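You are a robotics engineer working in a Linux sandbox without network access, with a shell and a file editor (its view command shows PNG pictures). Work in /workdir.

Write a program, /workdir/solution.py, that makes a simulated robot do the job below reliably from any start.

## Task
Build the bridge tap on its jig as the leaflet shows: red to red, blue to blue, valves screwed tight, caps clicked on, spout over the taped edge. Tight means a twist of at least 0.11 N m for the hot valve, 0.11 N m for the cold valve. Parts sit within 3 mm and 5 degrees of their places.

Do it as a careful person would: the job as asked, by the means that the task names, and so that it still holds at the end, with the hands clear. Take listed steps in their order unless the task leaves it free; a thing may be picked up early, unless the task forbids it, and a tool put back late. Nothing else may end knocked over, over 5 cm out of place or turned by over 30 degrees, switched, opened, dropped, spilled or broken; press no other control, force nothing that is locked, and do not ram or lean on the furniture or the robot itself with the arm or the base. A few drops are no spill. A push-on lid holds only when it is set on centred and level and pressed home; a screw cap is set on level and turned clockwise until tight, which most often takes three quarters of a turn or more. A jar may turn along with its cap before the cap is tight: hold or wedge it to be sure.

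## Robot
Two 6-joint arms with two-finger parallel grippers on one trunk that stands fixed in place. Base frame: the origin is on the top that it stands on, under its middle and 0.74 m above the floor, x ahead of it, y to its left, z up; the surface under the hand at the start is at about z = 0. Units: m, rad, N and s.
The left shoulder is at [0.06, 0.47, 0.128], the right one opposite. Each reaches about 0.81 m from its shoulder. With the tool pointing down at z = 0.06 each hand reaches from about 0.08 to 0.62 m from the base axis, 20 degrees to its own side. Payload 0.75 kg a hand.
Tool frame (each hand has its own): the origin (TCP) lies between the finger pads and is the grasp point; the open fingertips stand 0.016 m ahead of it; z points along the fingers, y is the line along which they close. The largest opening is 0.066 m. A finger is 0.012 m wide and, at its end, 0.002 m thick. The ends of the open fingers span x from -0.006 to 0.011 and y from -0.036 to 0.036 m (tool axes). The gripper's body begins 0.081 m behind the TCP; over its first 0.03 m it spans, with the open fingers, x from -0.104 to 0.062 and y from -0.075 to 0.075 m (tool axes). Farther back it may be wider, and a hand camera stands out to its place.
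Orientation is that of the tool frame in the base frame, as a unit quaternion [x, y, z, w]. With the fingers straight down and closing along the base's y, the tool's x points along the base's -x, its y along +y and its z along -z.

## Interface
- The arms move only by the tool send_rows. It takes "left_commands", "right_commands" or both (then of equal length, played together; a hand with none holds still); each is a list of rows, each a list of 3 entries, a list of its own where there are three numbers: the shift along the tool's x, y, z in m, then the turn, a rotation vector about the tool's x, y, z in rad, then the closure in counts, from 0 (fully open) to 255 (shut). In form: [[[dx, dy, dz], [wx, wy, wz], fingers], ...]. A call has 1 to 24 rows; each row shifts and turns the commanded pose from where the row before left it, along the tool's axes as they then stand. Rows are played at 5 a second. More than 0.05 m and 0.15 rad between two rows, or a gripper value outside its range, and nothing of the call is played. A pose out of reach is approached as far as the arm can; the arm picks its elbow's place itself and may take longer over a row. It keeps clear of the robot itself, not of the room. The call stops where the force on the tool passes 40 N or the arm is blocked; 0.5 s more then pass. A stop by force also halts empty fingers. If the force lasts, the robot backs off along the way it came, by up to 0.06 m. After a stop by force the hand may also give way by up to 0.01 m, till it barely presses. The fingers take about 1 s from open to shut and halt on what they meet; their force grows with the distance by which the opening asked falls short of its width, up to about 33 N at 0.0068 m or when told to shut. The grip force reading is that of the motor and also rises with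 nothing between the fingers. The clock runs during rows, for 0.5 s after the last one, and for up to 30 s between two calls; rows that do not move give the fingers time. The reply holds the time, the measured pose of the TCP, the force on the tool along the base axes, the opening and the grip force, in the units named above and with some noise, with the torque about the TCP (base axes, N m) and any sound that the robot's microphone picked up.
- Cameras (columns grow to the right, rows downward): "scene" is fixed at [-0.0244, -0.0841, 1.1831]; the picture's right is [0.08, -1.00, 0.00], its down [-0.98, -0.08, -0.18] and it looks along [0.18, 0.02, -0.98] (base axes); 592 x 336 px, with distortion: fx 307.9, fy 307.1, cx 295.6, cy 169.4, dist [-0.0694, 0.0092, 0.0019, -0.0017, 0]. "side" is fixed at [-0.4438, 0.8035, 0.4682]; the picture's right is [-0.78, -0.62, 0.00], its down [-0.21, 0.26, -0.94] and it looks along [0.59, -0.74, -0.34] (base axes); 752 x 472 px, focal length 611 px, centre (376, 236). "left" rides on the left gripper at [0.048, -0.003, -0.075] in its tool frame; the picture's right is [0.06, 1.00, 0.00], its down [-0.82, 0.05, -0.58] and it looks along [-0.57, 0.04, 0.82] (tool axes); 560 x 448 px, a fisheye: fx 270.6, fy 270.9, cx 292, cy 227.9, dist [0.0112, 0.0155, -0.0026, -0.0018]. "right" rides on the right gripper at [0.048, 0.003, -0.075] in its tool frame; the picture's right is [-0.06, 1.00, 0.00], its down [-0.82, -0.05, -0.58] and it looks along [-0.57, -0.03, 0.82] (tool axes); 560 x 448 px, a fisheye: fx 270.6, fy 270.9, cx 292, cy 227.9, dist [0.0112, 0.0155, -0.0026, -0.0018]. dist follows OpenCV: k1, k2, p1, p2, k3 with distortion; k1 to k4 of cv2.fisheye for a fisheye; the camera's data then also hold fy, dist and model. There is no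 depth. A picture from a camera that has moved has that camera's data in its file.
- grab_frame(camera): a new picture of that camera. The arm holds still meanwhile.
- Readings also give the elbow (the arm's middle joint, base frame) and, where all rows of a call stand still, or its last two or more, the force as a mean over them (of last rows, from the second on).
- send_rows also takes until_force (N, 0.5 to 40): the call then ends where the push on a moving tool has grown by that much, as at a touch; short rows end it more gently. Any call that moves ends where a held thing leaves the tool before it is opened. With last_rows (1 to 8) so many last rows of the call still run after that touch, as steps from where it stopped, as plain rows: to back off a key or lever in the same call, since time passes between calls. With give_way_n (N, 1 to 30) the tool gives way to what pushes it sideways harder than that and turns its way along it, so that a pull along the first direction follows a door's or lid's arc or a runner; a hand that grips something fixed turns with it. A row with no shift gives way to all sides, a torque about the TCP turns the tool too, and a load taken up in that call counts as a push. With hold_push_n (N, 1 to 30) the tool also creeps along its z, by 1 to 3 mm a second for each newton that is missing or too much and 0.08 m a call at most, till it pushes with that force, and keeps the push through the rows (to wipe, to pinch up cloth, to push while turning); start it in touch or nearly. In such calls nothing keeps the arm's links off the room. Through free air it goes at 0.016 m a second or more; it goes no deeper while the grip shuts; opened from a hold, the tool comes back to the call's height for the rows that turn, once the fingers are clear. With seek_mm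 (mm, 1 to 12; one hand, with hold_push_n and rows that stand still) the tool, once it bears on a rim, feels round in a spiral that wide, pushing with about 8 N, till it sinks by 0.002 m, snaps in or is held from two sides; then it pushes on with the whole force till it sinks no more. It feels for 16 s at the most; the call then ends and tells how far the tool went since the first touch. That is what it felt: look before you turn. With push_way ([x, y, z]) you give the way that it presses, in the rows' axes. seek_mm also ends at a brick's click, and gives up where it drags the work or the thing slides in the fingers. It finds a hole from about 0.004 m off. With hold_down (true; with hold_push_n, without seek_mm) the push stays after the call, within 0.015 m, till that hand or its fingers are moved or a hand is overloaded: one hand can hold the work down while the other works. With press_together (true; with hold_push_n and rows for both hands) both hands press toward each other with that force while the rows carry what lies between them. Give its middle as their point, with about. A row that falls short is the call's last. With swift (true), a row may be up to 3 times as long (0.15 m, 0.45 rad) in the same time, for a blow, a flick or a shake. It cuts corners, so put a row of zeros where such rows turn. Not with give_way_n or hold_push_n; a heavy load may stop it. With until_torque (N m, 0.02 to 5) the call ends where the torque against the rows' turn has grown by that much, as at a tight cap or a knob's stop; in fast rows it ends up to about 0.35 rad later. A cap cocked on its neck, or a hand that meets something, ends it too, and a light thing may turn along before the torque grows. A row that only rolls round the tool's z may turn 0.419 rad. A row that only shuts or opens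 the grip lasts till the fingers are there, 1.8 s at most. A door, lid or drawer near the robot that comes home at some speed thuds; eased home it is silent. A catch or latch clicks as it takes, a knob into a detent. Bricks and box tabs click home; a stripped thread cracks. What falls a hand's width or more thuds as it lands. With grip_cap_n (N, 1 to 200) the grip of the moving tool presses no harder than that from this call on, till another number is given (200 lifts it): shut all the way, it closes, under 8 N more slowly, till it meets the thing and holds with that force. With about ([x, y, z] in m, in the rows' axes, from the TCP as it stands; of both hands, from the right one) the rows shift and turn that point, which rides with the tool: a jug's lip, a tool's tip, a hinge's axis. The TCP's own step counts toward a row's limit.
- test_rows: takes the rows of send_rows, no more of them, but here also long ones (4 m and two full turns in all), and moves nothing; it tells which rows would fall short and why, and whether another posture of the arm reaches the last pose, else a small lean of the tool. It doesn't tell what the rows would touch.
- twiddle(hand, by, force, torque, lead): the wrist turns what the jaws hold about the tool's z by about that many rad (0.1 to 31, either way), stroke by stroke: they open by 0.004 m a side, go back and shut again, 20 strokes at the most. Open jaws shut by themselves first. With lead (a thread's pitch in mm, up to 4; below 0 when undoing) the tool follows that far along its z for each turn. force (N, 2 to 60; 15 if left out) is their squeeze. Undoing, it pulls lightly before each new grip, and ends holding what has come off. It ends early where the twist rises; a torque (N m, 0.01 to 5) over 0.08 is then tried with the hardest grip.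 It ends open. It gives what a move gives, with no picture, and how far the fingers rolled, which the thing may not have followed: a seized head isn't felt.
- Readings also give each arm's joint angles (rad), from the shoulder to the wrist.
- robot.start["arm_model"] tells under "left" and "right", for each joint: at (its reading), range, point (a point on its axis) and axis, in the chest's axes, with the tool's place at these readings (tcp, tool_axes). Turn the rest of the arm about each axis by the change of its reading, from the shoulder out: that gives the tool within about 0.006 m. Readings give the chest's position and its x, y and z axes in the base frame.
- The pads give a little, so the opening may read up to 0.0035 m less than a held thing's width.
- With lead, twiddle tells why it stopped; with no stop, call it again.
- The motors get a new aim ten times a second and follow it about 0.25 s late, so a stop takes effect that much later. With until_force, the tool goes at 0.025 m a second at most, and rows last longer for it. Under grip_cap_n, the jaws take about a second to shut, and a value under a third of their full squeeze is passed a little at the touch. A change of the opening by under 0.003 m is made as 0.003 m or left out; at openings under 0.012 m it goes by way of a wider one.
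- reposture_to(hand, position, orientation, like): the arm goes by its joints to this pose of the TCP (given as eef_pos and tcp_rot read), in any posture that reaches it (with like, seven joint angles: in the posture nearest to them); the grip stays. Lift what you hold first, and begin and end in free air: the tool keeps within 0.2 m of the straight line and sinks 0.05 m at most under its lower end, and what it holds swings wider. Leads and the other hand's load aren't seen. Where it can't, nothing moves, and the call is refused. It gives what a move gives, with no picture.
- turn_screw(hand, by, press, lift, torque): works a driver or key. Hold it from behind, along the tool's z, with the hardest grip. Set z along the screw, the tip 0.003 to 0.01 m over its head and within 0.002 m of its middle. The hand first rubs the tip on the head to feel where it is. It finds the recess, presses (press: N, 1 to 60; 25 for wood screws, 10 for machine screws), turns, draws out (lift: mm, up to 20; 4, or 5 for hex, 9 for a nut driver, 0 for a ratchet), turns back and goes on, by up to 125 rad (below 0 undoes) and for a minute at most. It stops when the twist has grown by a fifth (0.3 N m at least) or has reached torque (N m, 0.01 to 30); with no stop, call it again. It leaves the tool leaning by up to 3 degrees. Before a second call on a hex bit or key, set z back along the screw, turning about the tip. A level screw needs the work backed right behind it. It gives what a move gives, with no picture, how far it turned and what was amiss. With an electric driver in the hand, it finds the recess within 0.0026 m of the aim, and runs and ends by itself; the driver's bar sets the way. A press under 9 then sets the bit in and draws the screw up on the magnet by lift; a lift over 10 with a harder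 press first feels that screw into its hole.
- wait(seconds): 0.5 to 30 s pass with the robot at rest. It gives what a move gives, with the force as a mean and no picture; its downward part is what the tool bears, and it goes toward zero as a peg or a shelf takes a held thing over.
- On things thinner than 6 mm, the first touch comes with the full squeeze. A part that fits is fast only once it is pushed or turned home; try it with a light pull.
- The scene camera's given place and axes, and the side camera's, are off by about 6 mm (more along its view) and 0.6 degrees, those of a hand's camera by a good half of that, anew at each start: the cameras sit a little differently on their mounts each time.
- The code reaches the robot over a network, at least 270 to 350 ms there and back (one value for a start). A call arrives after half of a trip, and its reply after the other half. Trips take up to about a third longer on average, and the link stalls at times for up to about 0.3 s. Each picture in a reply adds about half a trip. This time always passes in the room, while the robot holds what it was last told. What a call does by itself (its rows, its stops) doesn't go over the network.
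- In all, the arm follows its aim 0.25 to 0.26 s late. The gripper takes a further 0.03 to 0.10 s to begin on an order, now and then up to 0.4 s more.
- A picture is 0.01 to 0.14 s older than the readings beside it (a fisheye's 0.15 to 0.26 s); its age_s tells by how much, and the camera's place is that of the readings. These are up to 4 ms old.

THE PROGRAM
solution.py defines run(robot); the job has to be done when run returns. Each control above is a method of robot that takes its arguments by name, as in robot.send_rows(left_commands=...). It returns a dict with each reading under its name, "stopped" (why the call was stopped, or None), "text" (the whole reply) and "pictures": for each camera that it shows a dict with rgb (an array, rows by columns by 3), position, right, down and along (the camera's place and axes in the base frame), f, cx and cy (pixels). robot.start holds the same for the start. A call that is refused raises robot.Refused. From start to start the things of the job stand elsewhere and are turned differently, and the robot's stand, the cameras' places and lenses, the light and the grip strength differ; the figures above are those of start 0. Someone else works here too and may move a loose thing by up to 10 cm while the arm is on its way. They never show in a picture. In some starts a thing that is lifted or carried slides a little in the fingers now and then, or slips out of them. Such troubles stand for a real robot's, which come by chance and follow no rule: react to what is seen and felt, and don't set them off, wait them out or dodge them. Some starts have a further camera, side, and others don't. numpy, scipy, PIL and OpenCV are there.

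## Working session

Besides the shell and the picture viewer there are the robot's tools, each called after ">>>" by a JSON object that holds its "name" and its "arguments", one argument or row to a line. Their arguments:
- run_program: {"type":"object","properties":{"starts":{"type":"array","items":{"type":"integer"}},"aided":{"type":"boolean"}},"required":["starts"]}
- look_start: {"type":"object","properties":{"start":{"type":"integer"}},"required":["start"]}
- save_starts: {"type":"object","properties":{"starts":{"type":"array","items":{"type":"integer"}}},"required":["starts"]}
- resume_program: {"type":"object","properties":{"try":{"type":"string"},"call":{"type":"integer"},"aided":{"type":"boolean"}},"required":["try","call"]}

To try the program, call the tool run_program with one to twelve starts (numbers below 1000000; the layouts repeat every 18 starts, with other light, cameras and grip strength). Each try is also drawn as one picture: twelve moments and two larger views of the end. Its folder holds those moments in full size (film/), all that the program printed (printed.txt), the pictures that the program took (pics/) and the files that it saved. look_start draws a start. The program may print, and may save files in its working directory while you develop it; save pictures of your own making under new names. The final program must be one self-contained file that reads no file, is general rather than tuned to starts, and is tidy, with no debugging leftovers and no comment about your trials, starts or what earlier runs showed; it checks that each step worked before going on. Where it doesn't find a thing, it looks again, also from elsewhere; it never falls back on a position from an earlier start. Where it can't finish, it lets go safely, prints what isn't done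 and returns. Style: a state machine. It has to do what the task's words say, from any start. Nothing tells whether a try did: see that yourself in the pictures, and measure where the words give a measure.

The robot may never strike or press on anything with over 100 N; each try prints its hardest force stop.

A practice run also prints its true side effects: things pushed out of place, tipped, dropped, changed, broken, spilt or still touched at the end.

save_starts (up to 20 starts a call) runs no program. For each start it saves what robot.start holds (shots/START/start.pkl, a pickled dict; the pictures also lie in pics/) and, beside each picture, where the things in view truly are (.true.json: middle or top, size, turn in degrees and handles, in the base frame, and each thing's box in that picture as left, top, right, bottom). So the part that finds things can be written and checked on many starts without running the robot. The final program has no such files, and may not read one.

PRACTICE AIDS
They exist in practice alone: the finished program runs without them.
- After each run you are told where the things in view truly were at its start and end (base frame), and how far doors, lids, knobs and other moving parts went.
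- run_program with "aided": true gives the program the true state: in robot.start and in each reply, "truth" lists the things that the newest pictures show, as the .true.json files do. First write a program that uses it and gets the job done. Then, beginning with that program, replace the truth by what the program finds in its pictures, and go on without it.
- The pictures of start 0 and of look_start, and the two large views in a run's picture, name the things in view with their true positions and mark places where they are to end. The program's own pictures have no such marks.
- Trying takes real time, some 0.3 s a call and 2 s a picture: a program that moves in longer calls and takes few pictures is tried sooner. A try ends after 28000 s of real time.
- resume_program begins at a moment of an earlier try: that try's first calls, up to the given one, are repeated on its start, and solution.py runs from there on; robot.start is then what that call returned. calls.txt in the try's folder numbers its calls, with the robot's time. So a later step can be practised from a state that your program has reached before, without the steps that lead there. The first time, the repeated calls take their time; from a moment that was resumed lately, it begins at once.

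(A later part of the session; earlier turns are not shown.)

```bash
cd /workdir && ls src dev runs | head -120 && wc -l src/*.py && cp -r src src_019
```

```text
dev:
aided.py
base0.py
calib.pkl
calls.py
d1.py
d10.py
d11.py
d12.py
d13.py
d2.py
d3.py
d4.py
d5.py
d6.py
d7.py
d8.py
d9.py
devlog.py
e1.py
e2.py
e3.py
e4.py
e5.py
exp1.py
exp2.py
exp3.py
exp4.py
exp5.py
exp6.py
exp_common.py
f.txt
fake.py
l.txt
lib.py
mk.sh
mkexp.py
mkres.py
p1.py
p10.py
p11.py
p12.py
p13.py
p14.py
p15.py
p2.py
p3.py
p4.py
p5.py
p6.py
p7.py
p8.py
p9.py
r.txt
refit.py
scenes.pkl
show.py
snap.py
sub.py
surveys.pkl
surveys.py
t1.py
t10.py
t11.py
t12.py
t13.py
t14.py
t15.py
t16.py
t17.py
t18.py
t19.py
t2.py
t20.py
t21.py
t22.py
t23.py
t3.py
t4.py
t5.py
t6.py
t7.py
t8.py
t9.py
t_cal.py
t_cal2.py
t_cal3.py
t_fing.py
t_fing2.py
t_fric.py
t_jig.py
topple.py
topple2.py
toppled.pkl
tr1.py
truthy.py
util.py

runs:
002_start0
003_start0
004_start1
004_start2
004_start4
005_start12
005_start16
005_start2
005_start5
006_start11
006_start13
007_start11
008_start0
008_start12
008_start13
008_start17
008_start3
008_start6
009_start0
009_start1
009_start2
   109 src/a_geometry.py
   152 src/b_shapes.py
   175 src/c_parts.py
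   197 src/d_vision.py
   121 src/e_arm.py
   279 src/f_hand.py
    71 src/g_calibration.py
    59 src/h_sight.py
   166 src/i_grasp.py
   165 src/j_find.py
   604 src/k_job.py
  2098 total
```

```bash
cd /workdir && cat src/k_job.py
```

```text
# ---------------------------------------------------------------- the job, as a state machine

JIG_VIEWS = [(-0.03, 0.12, 0.26, -60, 10, 0), (0.02, 0.17, 0.25, -60, 10, -65), (-0.08, 0.06, 0.25, -60, 15, -100),
             (-0.05, 0.0, 0.2, -20, 35, 0), (0.03, 0.03, 0.2, -70, 40, -10), (0.0, 0.07, 0.2, -100, 30, 20),
             (0.02, 0.12, 0.25, -70, 0, 50), (-0.1, 0.15, 0.25, -50, -5, 0)]
HOVER = 0.025
THREAD = 6 * np.pi
STROKE = 5 * np.pi / 3
TIGHT = 0.26
WRENCH_OPENING = 0.036
ROUGH, LEVEL, FINE = (1.0, 3.0, 2.0, 3.0), (1.0, 0.8, 2.0, 3.0), (0.4, 2.0, 1.0, 1.5)
PATIENCE = 7
PROBES = [(0, 0), (0, 0), (1, 0), (-1, 0), (0, 1), (0, -1)]
PARKING = [(0.28, 0.52, 0.3), (0.2, 0.68, 0.3)]


class Job:
    """Each state is a method that does one thing, checks it and gives the next state."""

    def __init__(self, robot):
        self.robot, self.room = robot, Room()
        self.room.put("table", TABLE_PIECES)
        self.room.put("fixtures", FIXED_PIECES)
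        self.hands = [Hand(robot, side, self.room) for side in ("left", "right")]
        for hand in self.hands:
            self.room.put(hand, FOOT_PIECES, frame(hand.linkage.shoulder))
        self.steps, self.parts, self.furniture = leaflet_steps(), [], {}
        self.hand, self.step, self.scene_error = self.hands[0], self.steps[0], np.eye(4)
        self.jig = self.move = self.held = self.seat = self.aim = self.lost = None
        self.unseen, self.boards, self.probes, self.second_look, self.second_try = [], [], [], False, False

    def run(self, state=None):
        state = state or self.overview
        while state:
            try:
                state = state()
            except Trouble as trouble:
                state = self.recover if self.count(trouble) else self.give_up

    def count(self, trouble):
        print(f"{self.step.name}: {trouble}")
        self.step.troubles += 1
        return self.step.troubles < PATIENCE

    # ---- what is known

    @property
    def part(self):
        return self.step.part

    def place(self, part, pose):
        part.pose = pose
        self.room.put(part, part.kind.pieces, pose)

    def remember(self, part, sure):
        part.sure = sure
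        self.parts.append(part)
        self.place(part, part.pose)
        return part

    def forget(self, part):
        self.parts.remove(part)
        self.room.drop(part)

    def seated(self):
        return [step.part for step in self.steps if step.done]

    def loose(self, step):
        """The loose parts that would surely do for a step, the plainest first, and how many such steps are left."""
        wanted = (step.kind, step.colour)
        parts = [part for part in self.parts if (part.kind, part.colour) == wanted and part.sure and part not in self.seated()]
        return (sorted(parts, key=lambda part: -part.merit),
                sum((other.kind, other.colour) == wanted and not other.done for other in self.steps))

    def missing(self):
        """The kinds of which too few parts are known."""
        short = [step.kind for step, (parts, count) in zip(self.steps, map(self.loose, self.steps)) if len(parts) < count]
        return list(dict.fromkeys(short))

    def take_stock(self, sightings, level):
        """Notes each sighting unless a plainer one speaks against it; it is sure if its merit is over the level."""
        for part in sorted(sightings, key=lambda part: -part.merit):
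            rivals = list(filter(part.clashes, self.parts))
            free = self.room.gaps(np.append(part.middle, 0)[None, None], ["table", *self.parts])[0] > 0
            if free and all(rival.merit < part.merit and rival not in self.seated() for rival in rivals):
                for rival in rivals:
                    self.forget(rival)
                self.remember(part, part.merit > level or any(rival.sure and rival.kind is part.kind for rival in rivals))

    def hosts(self):
        return ["jig"] + [part for part in self.seated() if part.kind is BODY or over(part.pose, self.jig @ self.step.seat)]

    def assembly(self):
        shape = JIG
        for part in self.seated():
            shape = shape.joined(part.kind.shape, inverse(self.jig) @ part.pose)
        return shape

    # ---- moving the hands

    def park(self, hand, place=PARKING[0]):
        goal = tool_pose(np.array(place) * [1, np.sign(hand.linkage.shoulder[1]), 1], 0)
        if length(hand.pose[:3, 3] - goal[:3, 3]) > 0.03:
            hand.travel(goal, rest=0)

    def use(self, hand):
        for other in self.hands:
            if other is not hand:
                self.park(other)
        self.hand = hand
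        return hand

    def look_at(self, point, distance, slant=0.0, without=()):
        """Brings a hand's camera to where it sees a point; after a trouble the choice of the place varies."""
        chance = np.random.default_rng(self.step.troubles)
        choices = [(price + 0.4 * (hand is not self.hand) + min(self.step.troubles, 1) * chance.random(), hand, pose)
                   for each in self.hands for price, hand, pose in viewpoints(each, point, distance, slant, ["table", *without])]
        for _, hand, pose in sorted(choices, key=lambda choice: choice[0])[:6]:
            if self.use(hand).way_to(pose):
                if hand.closure:
                    hand.set_opening(FULL_OPENING)
                hand.travel(pose)
                return True
        return False

    def look_at_part(self, part, slant, without=()):
        return self.look_at(part.middle, 0.145 + 1.4 * part.kind.span, slant, [part, *without])

    # ---- states: getting to know the table

    def overview(self):
        """Finds the large things in the picture from above, with both arms out of the way."""
        for hand in self.hands:
            self.park(hand, PARKING[self.step.troubles % 2])
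        view = View(self.robot.grab_frame(camera="scene")["pictures"]["scene"])
        view.pose = self.scene_error @ view.told
        for name in FURNITURE if self.jig is None else ["parts board"]:
            shape, middle, spots, yaws, pieces = FURNITURE[name]
            pose, score = find_furniture(view, shape, middle, spots, yaws)
            if score > 0.55:
                self.furniture[name] = pose
                self.room.put(name, pieces, pose)
        if len(self.furniture) < len(FURNITURE):
            raise Trouble("the jig, the parts board or the leaflet is not to be seen")
        if SPOUT in self.missing():
            self.take_stock([find_standing_spout(view, self.furniture["parts board"], self.lost is not None)],
                            np.inf if self.lost else -np.inf)
        large = [kind for kind in (BODY, SPOUT) if kind in self.missing()]
        self.take_stock(find_parts(view, TABLE_SPOTS, large, self.lost)[:3], np.inf)
        return self.calibrate if self.jig is None else self.start_search()

    def calibrate(self):
        calibration = Calibration(self.hands, self.furniture["jig"])
        for hand in self.hands:
            self.use(hand)
            side = np.sign(hand.linkage.shoulder[1])
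            for x, y, z, yaw, tilt, roll in JIG_VIEWS:
                pose = tool_pose(apply(calibration.jig, (x, side * y, z)), side * yaw * DEG, tilt * DEG, side * roll * DEG)
                if hand.way_to(pose):
                    hand.travel(pose)
                    view = hand.look()
                    if len(calibration.mounts[hand]) < 2:
                        calibration.add_fingers(hand, view)
                    calibration.add_jig(hand, view, JIG)
        if min(map(len, calibration.sightings.values())) < 4:
            raise Trouble("the hands' cameras do not find the jig")
        self.jig = calibration.jig
        self.scene_error = self.jig @ inverse(self.furniture["jig"])
        for name, pose in self.furniture.items():
            self.furniture[name] = self.scene_error @ pose
            self.room.put(name, FURNITURE[name][-1], self.furniture[name])
        for part in self.parts:
            self.place(part, self.scene_error @ part.pose)
        return self.start_search()

    def start_search(self):
        """While parts are unknown, the hands keep as high over the table as a small part stands."""
        self.unseen = resting_spots(self.hands, [0])
        self.boards = resting_spots(self.hands, [BOARD_TOP, PARTS_BOARD_TOP]) if self.lost else []
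        self.room.put("table", TABLE_PIECES, shift(z=0.025))
        return self.search

    def hunches(self):
        """The doubtful sightings that may be of a missing part; in the end, one of another kind may be too."""
        missing = self.missing()
        parts = [part for part in self.parts if not part.sure and (part.kind in missing or missing and not len(self.unseen))]
        return sorted(parts, key=lambda part: (part.kind not in missing, -part.merit))

    def search(self):
        """Looks at one more stretch of the table, near where a part was lost first, till all the parts are known."""
        spots, lost = self.unseen, self.lost
        if any(lost or not len(spots) or part.kind is BODY for part in self.hunches()):
            return self.examine
        if not self.missing() or not len(spots) + len(self.boards):
            return self.choose
        if not len(spots):
            spots, self.boards = self.boards, []
        apart = np.linalg.norm(spots[:, None] - spots, axis=2)
        worth = np.exp(-np.linalg.norm((spots - lost.middle)[:, :2], axis=1) / 0.08) if lost else np.ones(len(spots))
        best = (np.exp(-(apart / 0.13) ** 4) @ worth).argmax()
        left = apart[best] > 0.03
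        if self.look_at(spots[best] + 0.01 * UP, 0.3):
            view = self.hand.look()
            clear = shown(view, self.room, spots, ["table"])
            kinds = self.missing() if lost else list(dict.fromkeys(SMALL_KINDS + self.missing()))
            self.take_stock(find_parts(view, spots[clear], kinds, lost), np.inf if lost else SURE)
            left &= ~clear
        self.unseen = spots[left]
        return self.search

    def examine(self):
        """Takes a close look at a doubtful sighting; what shows there replaces it."""
        part = self.hunches()[0]
        seen = self.look_at_part(part, (42 if part.kind.toppled(part.pose) else 30) * DEG)
        self.forget(part)
        if seen:
            view, sightings = self.hand.look(), []
            if part.kind in SMALL_KINDS:
                level = apply(part.pose, part.kind.balls[:, :3])[:, 2].min()
                spots = grid((-0.02, 0.02), (-0.02, 0.02), 0.02) + [*part.middle[:2], level * (level > 0.012)]
                sightings = find_parts(view, spots, SMALL_KINDS, self.lost)
            self.take_stock([each for each in (appraise(view, part, 12), *sightings) if each.merit > LIKELY], LIKELY)
        return self.search

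    # ---- states: fetching a part

    def choose(self):
        self.room.put("table", TABLE_PIECES)
        for part in [part for part in self.parts if not part.sure]:
            self.forget(part)
        left = [step for step in self.steps if not step.done]
        if not left:
            return self.finish
        self.step, lost, self.lost = left[0], self.lost, None
        parts, count = self.loose(self.step)
        self.step.part = max(parts[:count], key=lambda part: part.pose[1, 3], default=None)
        if self.part is None:
            if lost and over(lost.pose, self.jig @ self.step.seat, 0.025):
                self.step.part = self.remember(lost, True)
            raise Trouble("the part is not to be seen")
        return self.plan

    def plan(self):
        self.step.moves += 1
        if self.step.moves > 2 * PATIENCE:
            raise Trouble("the part gets no nearer to its place")
        self.move = plan_move(self.hands, self.part, self.jig @ self.step.seat, self.step.entry, self.hosts())
        return self.approach

    def approach(self):
        """Goes to stand off the part and measures it from there."""
        hand, part = self.use(self.move.hand), self.part
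        hand.set_opening(self.move.opening)
        hand.travel(part.pose @ self.move.grip @ shift(z=-STAND_OFF))
        view = hand.look()
        pose, fit = sight_resting(view, part)
        if fit.score < 0.68 * part.kind.clarity:
            raise Trouble("the part is not where it was")
        if part.kind is BODY and band_contrast(view, pose) < -0.1:
            pose = pose @ about_z(np.pi)
        if self.step.troubles and part.kind in (HANDLE, CAP) and not part.kind.toppled(pose):
            flipped, other = sight_resting(view, Part(part.kind, pose @ shift(z=part.kind.height) @ OVERTURNED), 2)
            pose = flipped if other.score > fit.score - 0.09 * part.kind.clarity else pose
        if part.colour and {"red": 1, "blue": -1}[part.colour] * view.tint(apply(pose, part.kind.mark)) < -0.15:
            raise Trouble("the part has the other colour")
        moved = np.linalg.norm(apply(pose, part.kind.balls[:, :3]) - apply(part.pose, part.kind.balls[:, :3]), axis=1).max()
        self.place(part, pose)
        return self.grasp if moved < 0.016 else self.plan

    def grasp(self):
        hand, part = self.hand, self.part
        goal = part.pose @ self.move.grip
        hand.glide(goal @ shift(z=-0.021), 0.01)
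        hand.settle(goal @ shift(z=-0.021), PINCH, ROUGH, 2)
        hand.glide(shift(z=0.001) @ goal, 0.007)
        if length(hand.settle(goal, PINCH, LEVEL, 5)) > 0.005:
            raise Trouble("the fingers do not get round the part")
        self.held = inverse(hand.pose) @ part.pose
        self.held[1, 3] -= apply(self.held, UP * self.move.pinch.height)[1]
        hand.set_opening(0)
        self.check_grip()
        self.room.drop(part)
        self.hold(self.held)
        self.lift(0.042)
        self.check_grip()
        self.second_try = False
        return self.bring if self.move.final else self.set_down

    def lift(self, rise):
        """Raises the held part by so much, or till it is clear of what takes it if it is over its seat."""
        pose, seat = self.hand.pose @ self.held, self.jig @ self.step.seat
        self.hand.back_off(max(seat[2, 3] + self.step.entry + HOVER - pose[2, 3], 0.002) if over(pose, seat) else rise, UP)

    def gripping(self):
        return self.hand.closure == 255 and -5 * MM < self.hand.opening - self.move.pinch.width < 3.5 * MM

    def check_grip(self):
        if not self.gripping():
            raise Trouble("the part is not between the fingers")

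    def hold(self, held):
        balls = self.part.kind.balls
        self.held, self.hand.load = held, [np.column_stack([apply(held, balls[:, :3]), balls[:, 3]])]

    def look_at_held(self):
        self.check_grip()
        view = self.hand.look()
        held, fit = sight_held(view, self.hand, self.part.kind, self.held, [(self.assembly(), inverse(view.pose) @ self.jig)])
        if fit.score < 0.55 * self.part.kind.clarity:
            raise Trouble("the part has shifted in the fingers")
        self.hold(held)
        return view

    def goal_tool(self, goal):
        """The tool's pose that has the held part at a goal, turned as planned as far as the part's symmetry allows."""
        spin, period = spin_of(self.move.goal_grip @ self.held), self.part.kind.symmetry
        return goal @ about_z(np.round(spin / period) * period if period else spin) @ inverse(self.held)

    def set_down(self):
        """Sets the part down on a free spot, to take it anew from there."""
        hand, part, toppled = self.hand, self.part, self.part.kind.toppled(self.part.pose)
        hand.travel(shift(z=0.03) @ self.goal_tool(self.move.goal))
        self.look_at_held()
        goal = self.goal_tool(self.move.goal)
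        hand.glide(shift(z=0.008) @ goal, 0.01)
        hand.settle(goal, PINCH, (4.0, 0.8, 2.0, 5.0), 4)
        self.let_go()
        self.place(part, self.move.goal @ about_z(spin_of(inverse(self.move.goal) @ part.pose)))
        return self.doubt() if toppled else self.plan

    def let_go(self):
        hand = self.hand
        self.place(self.part, hand.pose @ self.held)
        hand.load = []
        hand.relax()
        hand.set_opening(self.move.goal_opening)
        hand.back_off(0.012, UP)
        hand.back_off(STAND_OFF - 0.01)

    # ---- states: putting a part on

    def bring(self):
        hand, step = self.hand, self.step
        hand.travel(shift(z=step.entry + HOVER) @ self.goal_tool(self.jig @ step.seat))
        self.probes, hand.sounds = list(PROBES), []
        return self.align

    def align(self):
        hand, step = self.hand, self.step
        view = self.look_at_held()
        screens = [(step.kind.shape, inverse(hand.mount) @ self.held)]
        self.seat = sight_assembly(view, self.assembly(), self.jig, self.jig @ step.seat, screens)[0] @ step.seat
        x, y = self.probes.pop(0)
        ahead = unit((hand.pose[:3, 0] + hand.pose[:3, 2]) * [1, 1, 0])
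        self.aim = frame(MM * (x * ahead + y * np.cross(UP, ahead))) @ self.goal_tool(self.seat)
        hand.glide(shift(z=step.entry + 0.007) @ self.aim, 0.008)
        hand.settle(shift(z=step.entry + 0.004) @ self.aim, self.held[:3, 3], FINE, 6)
        return self.enter

    def height(self):
        """How far the held part's foot is above its seat."""
        return (self.hand.pose @ self.held)[2, 3] - self.seat[2, 3]

    def entered(self):
        return self.height() < self.step.entry - 0.0035

    def enter(self):
        hand, step = self.hand, self.step
        for depth in (0.007, 0.006):
            hand.settle(shift(z=step.entry - depth) @ self.aim, self.held[:3, 3], FINE, 1)
            if self.entered():
                break
        else:
            if step.kind is not CAP:
                hand.press(8, seek_mm=3)
        self.look_at_held()
        upright = angle_between((hand.pose @ self.held)[:3, 2], UP) < 5 * DEG or self.height() < step.entry - 0.009
        return self.insert if self.entered() and upright or self.clicked() else self.withdraw

    def withdraw(self):
        self.check_grip()
        self.hand.back_off(max(self.step.entry + HOVER - self.height(), 0.002), UP)
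        if not self.probes:
            raise Trouble("the part does not go on")
        return self.align

    def insert(self):
        hand, step = self.hand, self.step
        self.aim, stride = self.goal_tool(self.seat), 0.009
        while self.height() > step.rest + 0.005:
            before = self.height()
            hand.glide(shift(z=max(before - stride, step.rest + 0.001)) @ self.aim, 0.006)
            stride = 0.016
            if self.height() > before - 0.002:
                break
        for force in (12, 21, 29) if step.kind is CAP else (5, 12):
            if self.clicked():
                break
            hand.press(force)
            if step.kind is not CAP and self.height() < step.rest + 0.002:
                break
        if force > 5:
            hand.press(1)
        self.look_at_held()
        if self.height() > max(step.rest + 0.0035, min(step.entry - 0.012, 0.012)) and not self.clicked():
            return self.withdraw
        if step.kind in (HANDLE, SPOUT):
            hand.settle(shift(z=self.height()) @ self.goal_tool(self.seat), self.held[:3, 3], (1.0, 2.0, 2.0, 0.7), 2)
        self.let_go()
        step.fast = self.clicked()
        return self.revisit if step.kind is SPOUT else self.check

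    def clicked(self):
        return self.step.kind is CAP and any("snap" in sound or "click" in sound for sound in self.hand.sounds)

    def click(self):
        """Presses a cap home with the shut fingers."""
        top = apply(self.jig @ self.step.seat, UP * CAP.height)
        hand, goal, way_out = plan_descent(self.hands, top + 0.022 * UP, 0)
        self.use(hand).set_opening(0)
        hand.travel(way_out @ goal)
        goal = frame(self.drift(self.jig @ self.step.seat) - goal[:3, :3] @ (PINCH * [1, 0, 0])) @ goal
        hand.glide(shift(z=0.004) @ goal, 0.012)
        hand.settle(goal, PINCH, LEVEL, 3)
        hand.sounds = []
        for force in (6, 20, 30, 30):
            if not self.clicked():
                hand.press(force)
        self.step.fast = self.clicked()
        hand.glide(shift(z=0.006) @ goal, 0.012, rest=0)
        hand.glide(way_out @ goal, 0.012)
        hand.set_opening(WRENCH_OPENING)
        if not self.step.fast:
            raise Trouble("the cap does not click")
        return self.check

    def drift(self, seat):
        """How far a seat lies, as seen from here, from where it is taken to be."""
        view = self.hand.look()
        screens = [(self.part.kind.shape, inverse(view.pose) @ self.part.pose)]
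        jig = sight_assembly(view, self.assembly(), self.jig, seat, screens)[0]
        return (jig @ inverse(self.jig) @ seat - seat)[:3, 3]

    def screw(self):
        seat = self.jig @ self.step.seat
        place = apply(seat, (0, 0, 0.035))
        hand, goal, way_out = plan_descent(self.hands, place, WRENCH_OPENING)
        self.use(hand).set_opening(WRENCH_OPENING)
        hand.travel(way_out @ goal)
        goal = frame(self.drift(seat)) @ goal
        hand.glide(shift(z=0.006) @ goal, 0.012)

        def rolled():
            return spin_of(inverse(goal) @ hand.pose)

        turned, start = 0.0, -STROKE / 2
        for _ in range(9):
            hand.roll(start - rolled(), 0.41)
            hand.settle(goal @ about_z(rolled()), (0, 0, 0.012), (0.7, 0.8, 1.0, 20), 4)
            hand.set_opening(0)
            if not 0.016 < hand.opening < 0.024:
                raise Trouble("the fingers do not find the valve's flats")
            on_flats, before = hand.opening < 0.0195, rolled()
            quick = float(np.clip(THREAD - 2.5 - turned, 0, STROKE / 2 - before))
            stop = hand.roll(quick, 0.41, until_torque=0.08) or hand.roll(STROKE / 2 - before - quick, 0.08, until_torque=0.08)
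            turned += rolled() - before
            tight = bool(stop) and on_flats and self.tighten()
            flats = rolled()
            hand.set_opening(WRENCH_OPENING)
            if tight:
                break
            start = -STROKE / 2 + (flats + (not on_flats) * np.pi / 6 + STROKE / 2 + 0.15) % (np.pi / 3) - 0.15
        else:
            raise Trouble("the valve does not come tight")
        self.step.fast = True
        self.place(self.part, seat @ about_z(heading(hand.pose) + np.pi / 2 - heading(seat)))
        hand.roll(-rolled(), 0.41)
        hand.glide(shift(z=0.006) @ goal, 0.012, rest=0)
        hand.glide(way_out @ goal, 0.012)
        return self.check

    def tighten(self):
        """Turns on by small steps; tells whether the twist has risen to well over what counts as tight."""
        hand, twists = self.hand, [0.0]
        for count in range(12):
            hand.roll(0.035, 0.035)
            twists.append(hand.read("wrist_torque")[2])
            if min(twists[-2:]) > TIGHT - 0.04 and max(twists) > TIGHT + 0.02 or twists[-1] > TIGHT + 0.08:
                return True
            if count > 3 and max(twists[-2:]) < 0.1:
                break
        return False

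    def check(self):
        """Measures how the part sits on its seat."""
        step, kind = self.step, self.step.kind
        view, assembly = self.hand.look(), self.assembly()
        seat = self.jig @ step.seat
        seat = seat if kind.symmetry else seat @ about_z(heading(self.part.pose) - heading(seat))
        jig, fit = sight_assembly(view, assembly, self.jig, seat, [(kind.shape, inverse(view.pose) @ seat)])
        there = jig @ inverse(self.jig) @ seat
        pose, fit = sight_seated(view, kind, there, np.arange(0, step.entry + 0.004, 0.007), [(assembly, fit.pose)])
        offset = twist_of(inverse(there) @ pose)
        found, rise, spin = fit.score > 0.6 * kind.clarity, offset[2], wrap(offset[5], kind.symmetry or 2 * np.pi)
        if found:
            self.place(self.part, seat @ shift(z=max(rise, 0) * (rise > 2 * MM)) @ about_z(spin))
            if kind in (VALVE, CAP) and not step.fast and rise < step.rest + 0.004:
                return self.screw if kind is VALVE else self.click
            if rise < 2 * MM and length(offset[3:5]) < 4.5 * DEG and (kind is not SPOUT or abs(spin) < 3.2 * DEG):
                step.done, self.second_look = True, False
                return self.choose
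        self.second_look = not self.second_look
        if self.second_look:
            return self.revisit
        if not found:
            return self.lose()
        step.fast = False
        return self.plan if self.count("the part does not sit right") else self.give_up

    def revisit(self):
        """Gets another view of the seat, with the whole part in it."""
        if not self.look_at_part(Part(self.step.kind, self.jig @ self.step.seat), 40 * DEG, [self.part, *self.hosts()]):
            raise Trouble("no camera gets a view of the seat")
        return self.check

    # ---- states: after a trouble, and at the end

    def doubt(self):
        """Has the part looked at closely, since it may have rolled or tipped."""
        self.lost, self.step.part, self.step.fast = self.part, None, False
        self.lost.sure = False
        return self.start_search()

    def lose(self):
        """Gives the part's place up and has it searched for."""
        if self.part:
            self.forget(self.part)
        self.lost = self.part or Part(self.step.kind, self.jig, self.step.colour)
        self.step.part, self.step.fast = None, False
        return self.overview if self.step.kind in (BODY, SPOUT) else self.start_search()

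    def recover(self):
        """Tries once more with a part that is still held; else frees the hand and finds out where the part is."""
        if self.jig is None:
            return self.overview
        if self.hand.load and self.gripping():
            self.lift(0.02)
            self.second_try = not self.second_try
            return self.put_back if not self.second_try else self.bring if self.move.final else self.set_down
        self.free_hand()
        return self.revisit if self.part and over(self.part.pose, self.jig @ self.step.seat, 0.025) else self.lose()

    def free_hand(self):
        hand = self.hand
        if hand.load:
            self.place(self.part, hand.pose @ self.held)
            hand.load = []
        if hand.closure == 255:
            hand.set_opening(max(self.move.opening, min(hand.opening + 0.012, FULL_OPENING)))
        hand.back_off(STAND_OFF)

    def put_back(self):
        """Sets the held part down by touch, where it was taken from or else on a free spot."""
        hand, part = self.hand, self.part
        homes = [] if over(part.pose, self.jig @ self.step.seat) else [part.pose]
        spins = np.arange(0, 2 * np.pi - 0.01, part.kind.symmetry or np.pi / 4)
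        for spot in homes + free_spots(self.room, part)[:60]:
            for goal in (spot @ about_z(spin) @ inverse(self.held) for spin in spins):
                joints = hand.joints_for(np.array([goal, shift(z=0.045) @ goal]))
                if joint_margin(joints).min() > 0 and hand.gaps(joints, self.move.opening).min() > 0 \
                        and hand.way_to(shift(z=0.045) @ goal):
                    hand.travel(shift(z=0.045) @ goal)
                    hand.glide(shift(z=0.018) @ goal, 0.008)
                    for force in (4, 4):
                        hand.press(force)
                    self.free_hand()
                    self.place(part, spot)
                    return self.doubt()
        raise Trouble("there is no place to set the part down")

    def give_up(self):
        print("Not done: " + ", ".join(step.name for step in self.steps if not step.done))
        try:
            if self.hand.load and self.gripping():
                self.lift(0.02)
                self.put_back()
            else:
                self.free_hand()
        except Trouble as trouble:
            print(trouble)
        return self.finish

    def finish(self):
        for hand in self.hands:
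            try:
                self.park(hand)
            except Trouble as trouble:
                print(trouble)


def run(robot):
    Job(robot).run()
```

```bash
cd /workdir && cat src/c_parts.py src/j_find.py
```

```text
# ---------------------------------------------------------------- the things of the job (mm)

PEG_Y = 0.09
BOARD_TOP = 0.03
PARTS_BOARD_TOP = 0.022


def jig_shape():
    solids = [prism(rectangle(0, 0, 120, 300), 1.7, 30, pitch=6, weights=(0.3, 0.2, 0.5), top=rectangle(-0.4, 0, 119, 298.7))]
    for sign in (1, -1):
        solids.append(prism(rectangle(-45.9, sign * 90, 20, 44.1), 30, 30.1, pitch=3, weights=(0, 0, 1.5)))
        solids.append(Lathe([(7.3, 30, 0), (7.15, 30, 1), (7.15, 77.5, 0.5), (5.25, 80, 0.5), (0, 80, 0)],
                            shift(y=sign * PEG_Y), pitch=3))
    return Shape(solids)


def finger_shape(opening):
    """Both fingers, in the tool's frame."""
    corners = [(8.15, 0, 16), (-1.8, 0, 15.8), (-22.9, 5.4, -48), (19.5, 4.6, -38.4),
               (8.15, 1.85, 16), (-1.8, 1.85, 15.8), (-22.9, 22, -48), (19.5, 23.6, -38.4)]
    return Shape([Block([(x, sign * (y + opening / MM / 2), z) for x, y, z in corners],
                        [(0, 1, 2), (1, 2, 1), (4, 7, 1), (0, 4, 1)], pitch=1.5) for sign in (1, -1)])


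JIG = jig_shape()

JIG_PIECES = [box((-60, 60), (-150, 150), (0, 30)), box((-80, 80), (-10, 10), (0, 14)),
              post(7, 30, 80, shift(y=PEG_Y)), post(7, 30, 80, shift(y=-PEG_Y))]
TABLE_PIECES = [box((-1000, 1000), (-1000, 1000), (-500, 0))]
FIXED_PIECES = [box((735, 900), (-1000, 1000), (0, 1000)),
                post(52, 0, 45), post(30, 0, 110), box((-18, 18), (-18, 18), (0, 700), shift(z=0.08) @ about_y(-0.29))]
FOOT_PIECES = [post(102, -130, -50), box((-60, 60), (-60, 60), (-130, 45)), box((-190, 0), (-105, 105), (-130, -50))]

PARTS_BOARD = Shape([prism(rectangle(0, 0, 190, 140), 1, 22, pitch=6, weights=(0.4, 0.2, 0.6))]
                    + [Lathe([(7.71, 22, 0), (7.7, 22.05, 3), (0, 22.05, 0)], shift(x, -0.01)) for x in (-0.01, -0.065)])
PARTS_BOARD_PIECES = [box((-95, 95), (-70, 70), (0, 22)), post(7, 0, 50, shift(0.055, 0.04))]
SPOUT_ON_BOARD = shift(0.055, 0.04, 0.0225) @ about_z(-90 * DEG) @ about_y(3 * DEG)
LEAFLET_LEAN = about_y(30 * DEG)
LEAFLET = Shape([prism(rectangle(0.2, 0, 0.4, 424), 0, 302.5, LEAFLET_LEAN, pitch=10)])
LEAFLET_PIECES = [box((-4, 30), (-216, 216), (0, 308), LEAFLET_LEAN), box((110, 195), (-216, 216), (0, 180))]


class Kind:
    """A kind of part. Its frame has its origin under the middle of its foot and z along the way that it goes on.

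    Its clarity is the share of its edges that a picture shows as a rule; chrome mirrors what is round it.
    Its symmetry is the least turn about z that leaves it the same, in degrees; 0 for a round part.
    Its stances are the ways in which it can rest on the table, the usual one first.
    Its mark is a ring of points on it that are red or blue."""

    def __init__(self, name, clarity, solids, pieces, stances, symmetry=0, mark=None):
        self.name, self.clarity, self.shape, self.pieces, self.symmetry = name, clarity, Shape(solids), pieces, symmetry * DEG
        self.balls = np.vstack([rim_balls(piece) for piece in pieces])
        self.mark = mark
        self.height = self.balls[:, 2].max()
        self.middle = (self.balls[:, :3].min(0) + self.balls[:, :3].max(0)) / 2
        self.span = np.linalg.norm(self.balls[:, :3] - self.middle, axis=1).max()
        self.stances = [self.resting(stance) for stance in stances]

    def resting(self, attitude):
        """The pose with this attitude that touches the table and has the middle over the origin."""
        return shift(*-apply(attitude, self.middle)[:2], -apply(attitude, self.balls[:, :3])[:, 2].min()) @ attitude

    def headings(self, stance, error):
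        """So many turns of a stance about the vertical that one of them is off by no more than the error at the rim."""
        period = min(self.symmetry, np.pi) if abs(stance[2, 2]) > 0.9 else 2 * np.pi
        return np.arange(0, period + 1e-9, 2 * error / self.span)

    def toppled(self, pose):
        return self is not VALVE and lean_of(pose) > 45 * DEG


def rim_balls(piece):
    """Points along the rims of a round obstacle, as balls of no size."""
    pose, (radius, _, half), _ = piece
    angles = np.arange(0, 360, 45 if radius > 0.012 else 90) * DEG
    points = [(radius * np.cos(a), radius * np.sin(a), z) for z in np.linspace(-half, half, 2 + int(half / 0.02)) for a in angles]
    return np.column_stack([apply(pose, points), np.zeros(len(points))])


def circle(radius, height, pose=np.eye(4)):
    return apply(pose, [(radius * MM * np.cos(a), radius * MM * np.sin(a), height * MM) for a in np.arange(16) * np.pi / 8])


def tube(radius, low, high, pose, **options):
    return Lathe([(0, low, 0), (radius, low, 0), (radius, high, 0), (0, high, 0)], pose, **options)


UPRIGHT, ON_RIM, LYING, OVERTURNED = (about_y(angle * DEG) for angle in (0, 67, 90, 180))
ARMS = [shift(z=0.008) @ about_z(k * 90 * DEG) @ about_y(90 * DEG) for k in range(4)]
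PILLARS = [shift(y=PEG_Y), shift(y=-PEG_Y)]
BRIDGE = [shift(z=0.06) @ about_x(sign * 90 * DEG) for sign in (1, -1)]
BEND = [shift(0.0555, 0, 0.127) @ about_y((k + 0.5) * 18 * DEG) @ shift(-0.0553) for k in range(10)]
OUTLET = shift(0.111, 0, 0.127)
HEXAGON = [(11 * np.cos(a), 11 * np.sin(a)) for a in (np.arange(6) + 0.5) * 60 * DEG]

FLANGE = Kind("base flange", 0.76, [
    Lathe([(8.45, 0, 2), (25, 0, 0.6), (25, 8.7, 0.3), (23.3, 9.8, 0), (19.3, 11.4, 0), (16.45, 11.5, 0.3), (16.45, 16, 1),
           (7.7, 16, 2), (7.7, 1.5, 0), (8.45, 0.01, 0)])],
    [post(25, 0, 10), post(16.5, 10, 16)], [UPRIGHT, OVERTURNED])
BODY = Kind("tap body", 0.7, [
    *[Lathe([(0, 0, 0), (16, 0, 0.6), (16, 4, 0), (14.45, 12, 0), (14.45, 42, 0), (16, 48, 0), (16, 76, 1.5), (16, 88, 1.5),
             (16, 95, 0.6), (8.65, 95, 1.5), (8.65, 75, 0), (0, 75, 0)], pose, pitch=3, side=0.6) for pose in PILLARS],
    *[tube(9, 12, 76, pose, pitch=4, side=0.6) for pose in BRIDGE],
    Lathe([(0, 48, 0), (15.45, 48, 0.5), (15.45, 85, 0.5), (7.8, 85, 1), (7.8, 103, 1), (7.8, 113, 1), (7.8, 120.5, 0),
           (6.3, 122, 1), (0, 122, 0)])],
    [*[post(16, 0, 95, pose) for pose in PILLARS], post(9, -74, 74, BRIDGE[0]), post(15.5, 48, 85), post(8, 85, 122)],
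    [UPRIGHT, LYING], 360, circle(15, 82, PILLARS[0]))
VALVE = Kind("valve", 0.66, [
    Lathe([(0, 0, 0), (6, 0, 0.5), (7, 1.1, 0.3), (7, 16, 0), (0, 16, 0)]), prism(HEXAGON, 16, 28, weights=(1, 0.6, 1)),
    Lathe([(0, 28, 0), (8.6, 28, 1), (8.6, 33.6, 1), (3.9, 33.6, 0.5), (3.9, 61.4, 0), (3.3, 62, 1), (0, 62, 0)])],
    [post(7.5, 0, 16), post(9.5, 16, 34), post(4, 34, 62)], [LYING], mark=circle(8.3, 31))
SHROUD = Kind("valve shroud", 0.72, [
    Lathe([(12.7, 0, 1), (16, 0, 0.8), (16, 15.1, -0.3), (14.3, 19.8, 0), (10.8, 22.8, 0), (4.35, 23, 3), (4.35, 22.5, 0),
           (12.7, 14, 0), (12.7, 0.01, 0)])],
    [post(16, 0, 23)], [UPRIGHT, OVERTURNED, LYING])
HANDLE = Kind("cross handle", 0.54, [
    Lathe([(5.2, 0, 2.5), (9.45, 0, 1), (10.4, 1.7, 0), (10.4, 14.3, 0), (9.45, 16, 1), (4.2, 16, 2.5), (4.2, 1.7, 0),
           (5.2, 0.01, 0)], side=0.5),
    *[Lathe([(0, 8, 0), (3.45, 8, 0), (3.45, 18.6, 0), (5.5, 22.6, 0), (5.5, 26.1, 0), (2.8, 29, 0.3), (0, 29, 0)], pose, 1.5)
      for pose in ARMS]],
    [post(10.5, 0, 16), *[post(4.5, 16, 29, pose) for pose in ARMS]], [UPRIGHT, OVERTURNED], 90)
CAP = Kind("index cap", 0.8, [
    Lathe([(0, 7, 0), (4.3, 7, 0), (4.3, 0, 2), (9.35, 0, 1), (9.35, 10.4, 0.5), (6.3, 13.2, 0), (0, 14, 0)], pitch=1.5)],
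    [post(9.5, 0, 14)], [UPRIGHT, OVERTURNED, LYING], mark=circle(6.5, 7))
RING = Kind("bearing ring", 0.8, [Lathe([(8.85, 0, 0), (15.55, 0, 0.4), (15.55, 9, 1), (8.85, 9, 1), (8.85, 0.01, 0)], side=0.4)],
            [post(15.5, 0, 9)], [UPRIGHT])
SPOUT = Kind("spout", 0.7, [
    Lathe([(0, 0, 0), (14.55, 0, 0.7), (14.55, 36, 0.4), (10.5, 43.5, 0.3), (10.5, 127, 0), (0, 127, 0)], pitch=3),
    *[tube(10.5, -8.8, 8.8, pose, pitch=4) for pose in BEND],
    Lathe([(0, -28.5, 0), (11.8, -28.5, 0.7), (11.8, -14.6, 0.5), (10.5, -14.6, 0), (10.5, 0, 0), (0, 0, 0)], OUTLET, 3)],
    [post(14.5, 0, 40), post(10.5, 40, 127), *[post(11, -10, 10, pose) for pose in BEND], post(12, -29, 0, OUTLET)],
    [about_x(90 * DEG), about_x(-90 * DEG)], 360)
SMALL_KINDS = [FLANGE, VALVE, SHROUD, HANDLE, CAP, RING]


class Step:
    """One line of the leaflet: a part and its seat in the jig's frame.

    The part meets what takes it at the entry height above its seat, and slides down to the rest height (mm)."""

    def __init__(self, kind, end, height, entry, rest=0, marked=False, yaw=0):
        self.kind, self.colour = kind, end if marked else None
        self.name = f"{kind.name} ({end})" if end else kind.name
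        self.seat = shift(0, {"red": PEG_Y, "blue": -PEG_Y, None: 0}[end], height * MM) @ about_z(yaw * DEG)
        self.entry, self.rest = entry * MM, rest * MM
        self.part, self.fast, self.done, self.troubles, self.moves = None, False, False, 0, 0


def leaflet_steps():
    ends = ("red", "blue")
    return [*[Step(FLANGE, end, 30, 50) for end in ends], Step(BODY, None, 46, 34),
            *[Step(VALVE, end, 125, 16, 6, marked=True) for end in ends], *[Step(SHROUD, end, 141, 46) for end in ends],
            *[Step(HANDLE, end, 164, 23) for end in ends], *[Step(CAP, end, 180, 7, 2, marked=True) for end in ends],
            Step(RING, None, 131, 37), Step(SPOUT, None, 140, 28, yaw=180)]


class Part:
    """A part that has been seen, and how plainly. One that is not sure still needs a close look."""

    def __init__(self, kind, pose, colour=None, merit=1.0):
        self.kind, self.pose, self.colour, self.merit, self.sure = kind, pose, colour, merit, False

    @property
    def middle(self):
        return apply(self.pose, self.kind.middle)

    def clashes(self, other):
        """Whether two sightings cannot both be true."""
        small, large = sorted((self, other), key=lambda part: part.kind.span)
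        room = Room()
        room.put(large, large.kind.pieces, large.pose)
        return room.gaps(np.append(small.middle, 0)[None, None])[0] < 0 or length(self.middle - other.middle) < 0.018


# ---------------------------------------------------------------- finding things whose place is not known

DOUBTFUL, LIKELY, SURE = 0.5, 0.62, 0.8
BRASS_TINT = 0.1
TABLE_SPOTS = grid((-0.06, 0.66), (-0.56, 0.56), 0.02)


def scan(view, shape, poses, middle, reach, screens=()):
    """Slides a shape over its level from each pose (base frame), by up to the reach; gives scores with poses, best first."""
    back, eye, hits = inverse(view.pose), view.pose[:3, 3], []
    for pose in poses:
        old = apply(pose, middle) - eye
        for score, swung in slide_shape(view, shape, back @ pose, reach * view.focal[0] / length(old), 1, screens):
            new = apply(view.pose @ swung, middle) - eye
            hits.append((score, frame(new * old[2] / new[2] - old) @ pose))
    return sorted(hits, key=lambda hit: -hit[0])


def find_furniture(view, shape, middle, spots, yaws):
    """The pose of a large thing that stands on the table, and how well it fits."""
    poses = [frame(spot) @ about_z(yaw * DEG) for spot in spots for yaw in yaws]
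    near = [pose @ about_z(yaw * DEG) for _, pose in scan(view, shape, poses, middle, 0.09)[:8] for yaw in (-4, -2, 0, 2, 4)]
    fits = [fit_shape(view, shape, inverse(view.pose) @ pose, spread([20, 20, 10], [0.7, 0.7, 4]))
            for _, pose in scan(view, shape, near, middle, 0.025)[:6]]
    fit = max(fits, key=lambda fit: fit.score * min(fit.count / 100, 1))
    pose = view.pose @ fit.pose
    return shift(*pose[:2, 3]) @ about_z(heading(pose)), fit.score


FURNITURE = {
    "jig": (JIG, 0.03 * UP, grid((0.15, 0.45), (-0.3, 0.3), 0.15), range(-16, 17, 8), JIG_PIECES),
    "parts board": (PARTS_BOARD.joined(SPOUT.shape, SPOUT_ON_BOARD), 0.03 * UP, grid((0.2, 0.5), (-0.45, 0.45), 0.15),
                    range(0, 360, 9), PARTS_BOARD_PIECES),
    "leaflet": (LEAFLET, apply(LEAFLET_LEAN, 0.15 * UP), grid((0.4, 0.55), (-0.3, 0.3), 0.15), range(-12, 13, 6), LEAFLET_PIECES)}
CLEAR_WAY = turn((0, -8 * DEG, 0)) @ UP
VIEW_TURNS = np.array([tool_pose((0, 0, 0), yaw * DEG, tilt * DEG) for yaw in range(0, 360, 20) for tilt in range(-30, 51, 10)])


def in_the_open(room, points, eyes, without):
    """Whether nothing of the room stands between each point and the eye."""
    shares = np.linspace(0.15, 1, 26)[:, None] ** 2
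    line = points[..., None, :] + shares * (eyes - points)[..., None, :]
    return room.gaps(np.dstack([line, np.zeros(line.shape[:2])]), without, 0.01) > 0


def viewpoints(hand, point, distance, slant, without):
    """Tool poses from which the camera sees a point past the fingers, at about that slant from above, with their prices."""
    poses = np.vstack([VIEW_TURNS] * 3)
    ways = poses[:, :3, :3] @ CLEAR_WAY
    scales = np.repeat([1.0, 0.82, 1.2], len(VIEW_TURNS))
    eyes = point - distance * scales[:, None] * ways
    poses[:, :3, 3] = eyes - poses[:, :3, :3] @ hand.mount[:3, 3]
    joints = hand.joints_for(poses)
    good = np.nonzero(joint_margin(joints) > 0.06)[0]
    gaps = hand.gaps(joints[good], FULL_OPENING)
    prices = (4 * np.square(np.arccos(-ways[good, 2]) - slant) + 0.5 * (scales[good] != 1) + 3 * np.exp(-gaps / 0.012)
              + 0.8 * np.linalg.norm((joints[good] - hand.joints) * JOINT_SWEEP, axis=1)
              + 3 * ~in_the_open(hand.room, point, eyes[good], without))
    return [(price, hand, poses[i]) for price, i, gap in zip(prices, good, gaps) if gap > 0.012]


def shown(view, room, spots, without):
    """Which spots a picture shows well enough to find a part there."""
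    eye = view.pose[:3, 3]
    ways = spots - eye
    clear = (np.linalg.norm(ways, axis=1) < 0.43) & (unit(ways)[:, 2] < -0.6)
    for offset in grid((-0.02, 0.02), (-0.02, 0.02), 0.04):
        clear &= view.shows(spots + offset)
    clear[clear] = in_the_open(room, spots[clear] + 0.01 * UP, eye, without)
    return clear


def busy_spots(view, spots, height):
    """Those spots over which the picture has the most edges at that height, no two of them close together."""
    pixels = view.pixels_of(spots + height * UP)
    levels = view.sample(cv2.blur(view.sharp, (21, 21)), pixels[None])[0] * view.sees(pixels)
    chosen = []
    for i in np.argsort(-levels)[:np.count_nonzero(levels > 0.15)]:
        if all(length(pixels[i] - pixels[k]) > 26 for k in chosen):
            chosen.append(i)
    return spots[chosen]


def clutter_round(view, shape, pose):
    """The share of sharp pixels in a band round a shape's outline: a part that was taken for a smaller one has many."""
    outside = np.ones(view.sharp.shape, np.uint8)
    cv2.fillConvexPoly(outside, cv2.convexHull(np.rint(Contour(view, shape, pose).pixels).astype(np.int32)), 0)
    distance = cv2.distanceTransform(outside, cv2.DIST_L2, 3)
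    return float(view.sharp[(distance > 3) & (distance < 8)].mean())


def all_round(view, kind, pose):
    """How well the edges agree on all sides of a part, with the weakest third counted anew; a corner of a board fails this."""
    contour = Contour(view, kind.shape, pose, view.screens)
    offsets, level = contour.nearest_edges(view, 1.5)
    x, y = (contour.pixels - view.project(apply(pose, kind.middle))).T
    sectors = (np.arctan2(y, x) // (30 * DEG)).astype(int) % 12
    sums = np.bincount(sectors, level * np.exp(-0.5 * np.square(offsets / 0.7)), 12)
    means = np.sort(sums / np.maximum(np.bincount(sectors, minlength=12), 1))
    return means.mean() + means[:4].mean()


def band_contrast(view, pose):
    """Above 0 where the body has its red and its blue band at the ends where this pose has them."""
    return view.tint(apply(pose, BODY.mark)) - view.tint(apply(pose @ about_z(np.pi), BODY.mark))


def appraise(view, part, stray):
    """A part fitted anew, with its colour, and with a merit of about 1 where it is plain to see."""
    kind = part.kind
    pose, fit = sight_resting(view, part, stray)
    if fit.count < 20:
        return Part(kind, pose, None, 0.0)
    merit, colour = fit.score / kind.clarity - 0.7 * clutter_round(view, kind.shape, fit.pose), None
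    if kind.toppled(pose) and not upside_down(pose):
        merit = merit - 0.1 if kind.symmetry else min(merit, all_round(view, kind, fit.pose))
    if kind is BODY:
        contrast = band_contrast(view, pose)
        merit, pose = merit + 2 * min(abs(contrast), 0.15) - 0.2, pose @ about_z(np.pi * (contrast < 0))
    elif kind.mark is not None:
        tint = view.tint(apply(pose, kind.mark)) - BRASS_TINT * (kind is VALVE)
        merit, colour = merit * min(abs(tint) / 0.12, 1), "red" if tint > 0 else "blue"
    return Part(kind, pose, colour, merit)


def find_parts(view, spots, kinds, lost):
    """The parts that a picture seems to show on these spots, the surest first; the one that was lost may have toppled."""
    found = []
    for kind, stance in ((kind, stance) for kind in kinds for stance in kind.stances
                         if lost and kind is lost.kind or not kind.toppled(stance)):
        hits = []
        for spot in busy_spots(view, spots, apply(stance, kind.middle)[2]) if len(spots) else ():
            size = view.pixel_size(spot)
            poses = [frame(spot) @ about_z(yaw) @ stance for yaw in kind.headings(stance, max(3 * size, 0.003))]
            hits += scan(view, kind.shape, poses, kind.middle, 24 * size, view.screens)[:2]
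        for score, pose in sorted(hits, key=lambda hit: -hit[0])[:10]:
            part = Part(kind, pose)
            if score > 0.6 * kind.clarity and np.linalg.norm((spots - part.middle)[:, :2], axis=1).min() < 0.022:
                found.append(appraise(view, part, 2 * view.pixel_size(part.middle) / MM))
    best = []
    for part in sorted(found, key=lambda part: -part.merit):
        if part.merit > DOUBTFUL and not any(map(part.clashes, best)):
            best.append(part)
    return best


def find_standing_spout(view, board, any_way):
    """The spout on the peg of its board, turned as it is handed out or else any way that fits."""
    peg = frame((board @ SPOUT_ON_BOARD)[:3, 3])
    poses = [peg @ about_z(yaw * DEG) @ inverse(peg) @ board @ SPOUT_ON_BOARD for yaw in range(0, 360, 10)]
    return max((appraise(view, Part(SPOUT, pose), 3) for pose in poses), key=lambda part: part.merit) if any_way \
        else Part(SPOUT, poses[0])


def resting_spots(hands, levels):
    """Spots that a hand can reach on those levels of the table and the boards."""
    spots = np.vstack([TABLE_SPOTS + level * UP for level in levels])
    reach = np.min([np.linalg.norm((spots - hand.linkage.shoulder)[:, :2], axis=1) for hand in hands], axis=0)
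    room = hands[0].room
    loose = ["table", *(owner for owner in room.things if isinstance(owner, Part))]
    below, low, high = (room.gaps(np.column_stack([spots + height * UP, np.zeros(len(spots))])[:, None], loose)
                        for height in (-0.002, 0.01, 0.05))
    return spots[(reach < 0.68) & (np.minimum(low, high) > 0.004) & ((below < 0) | (spots[:, 2] == 0))]
```

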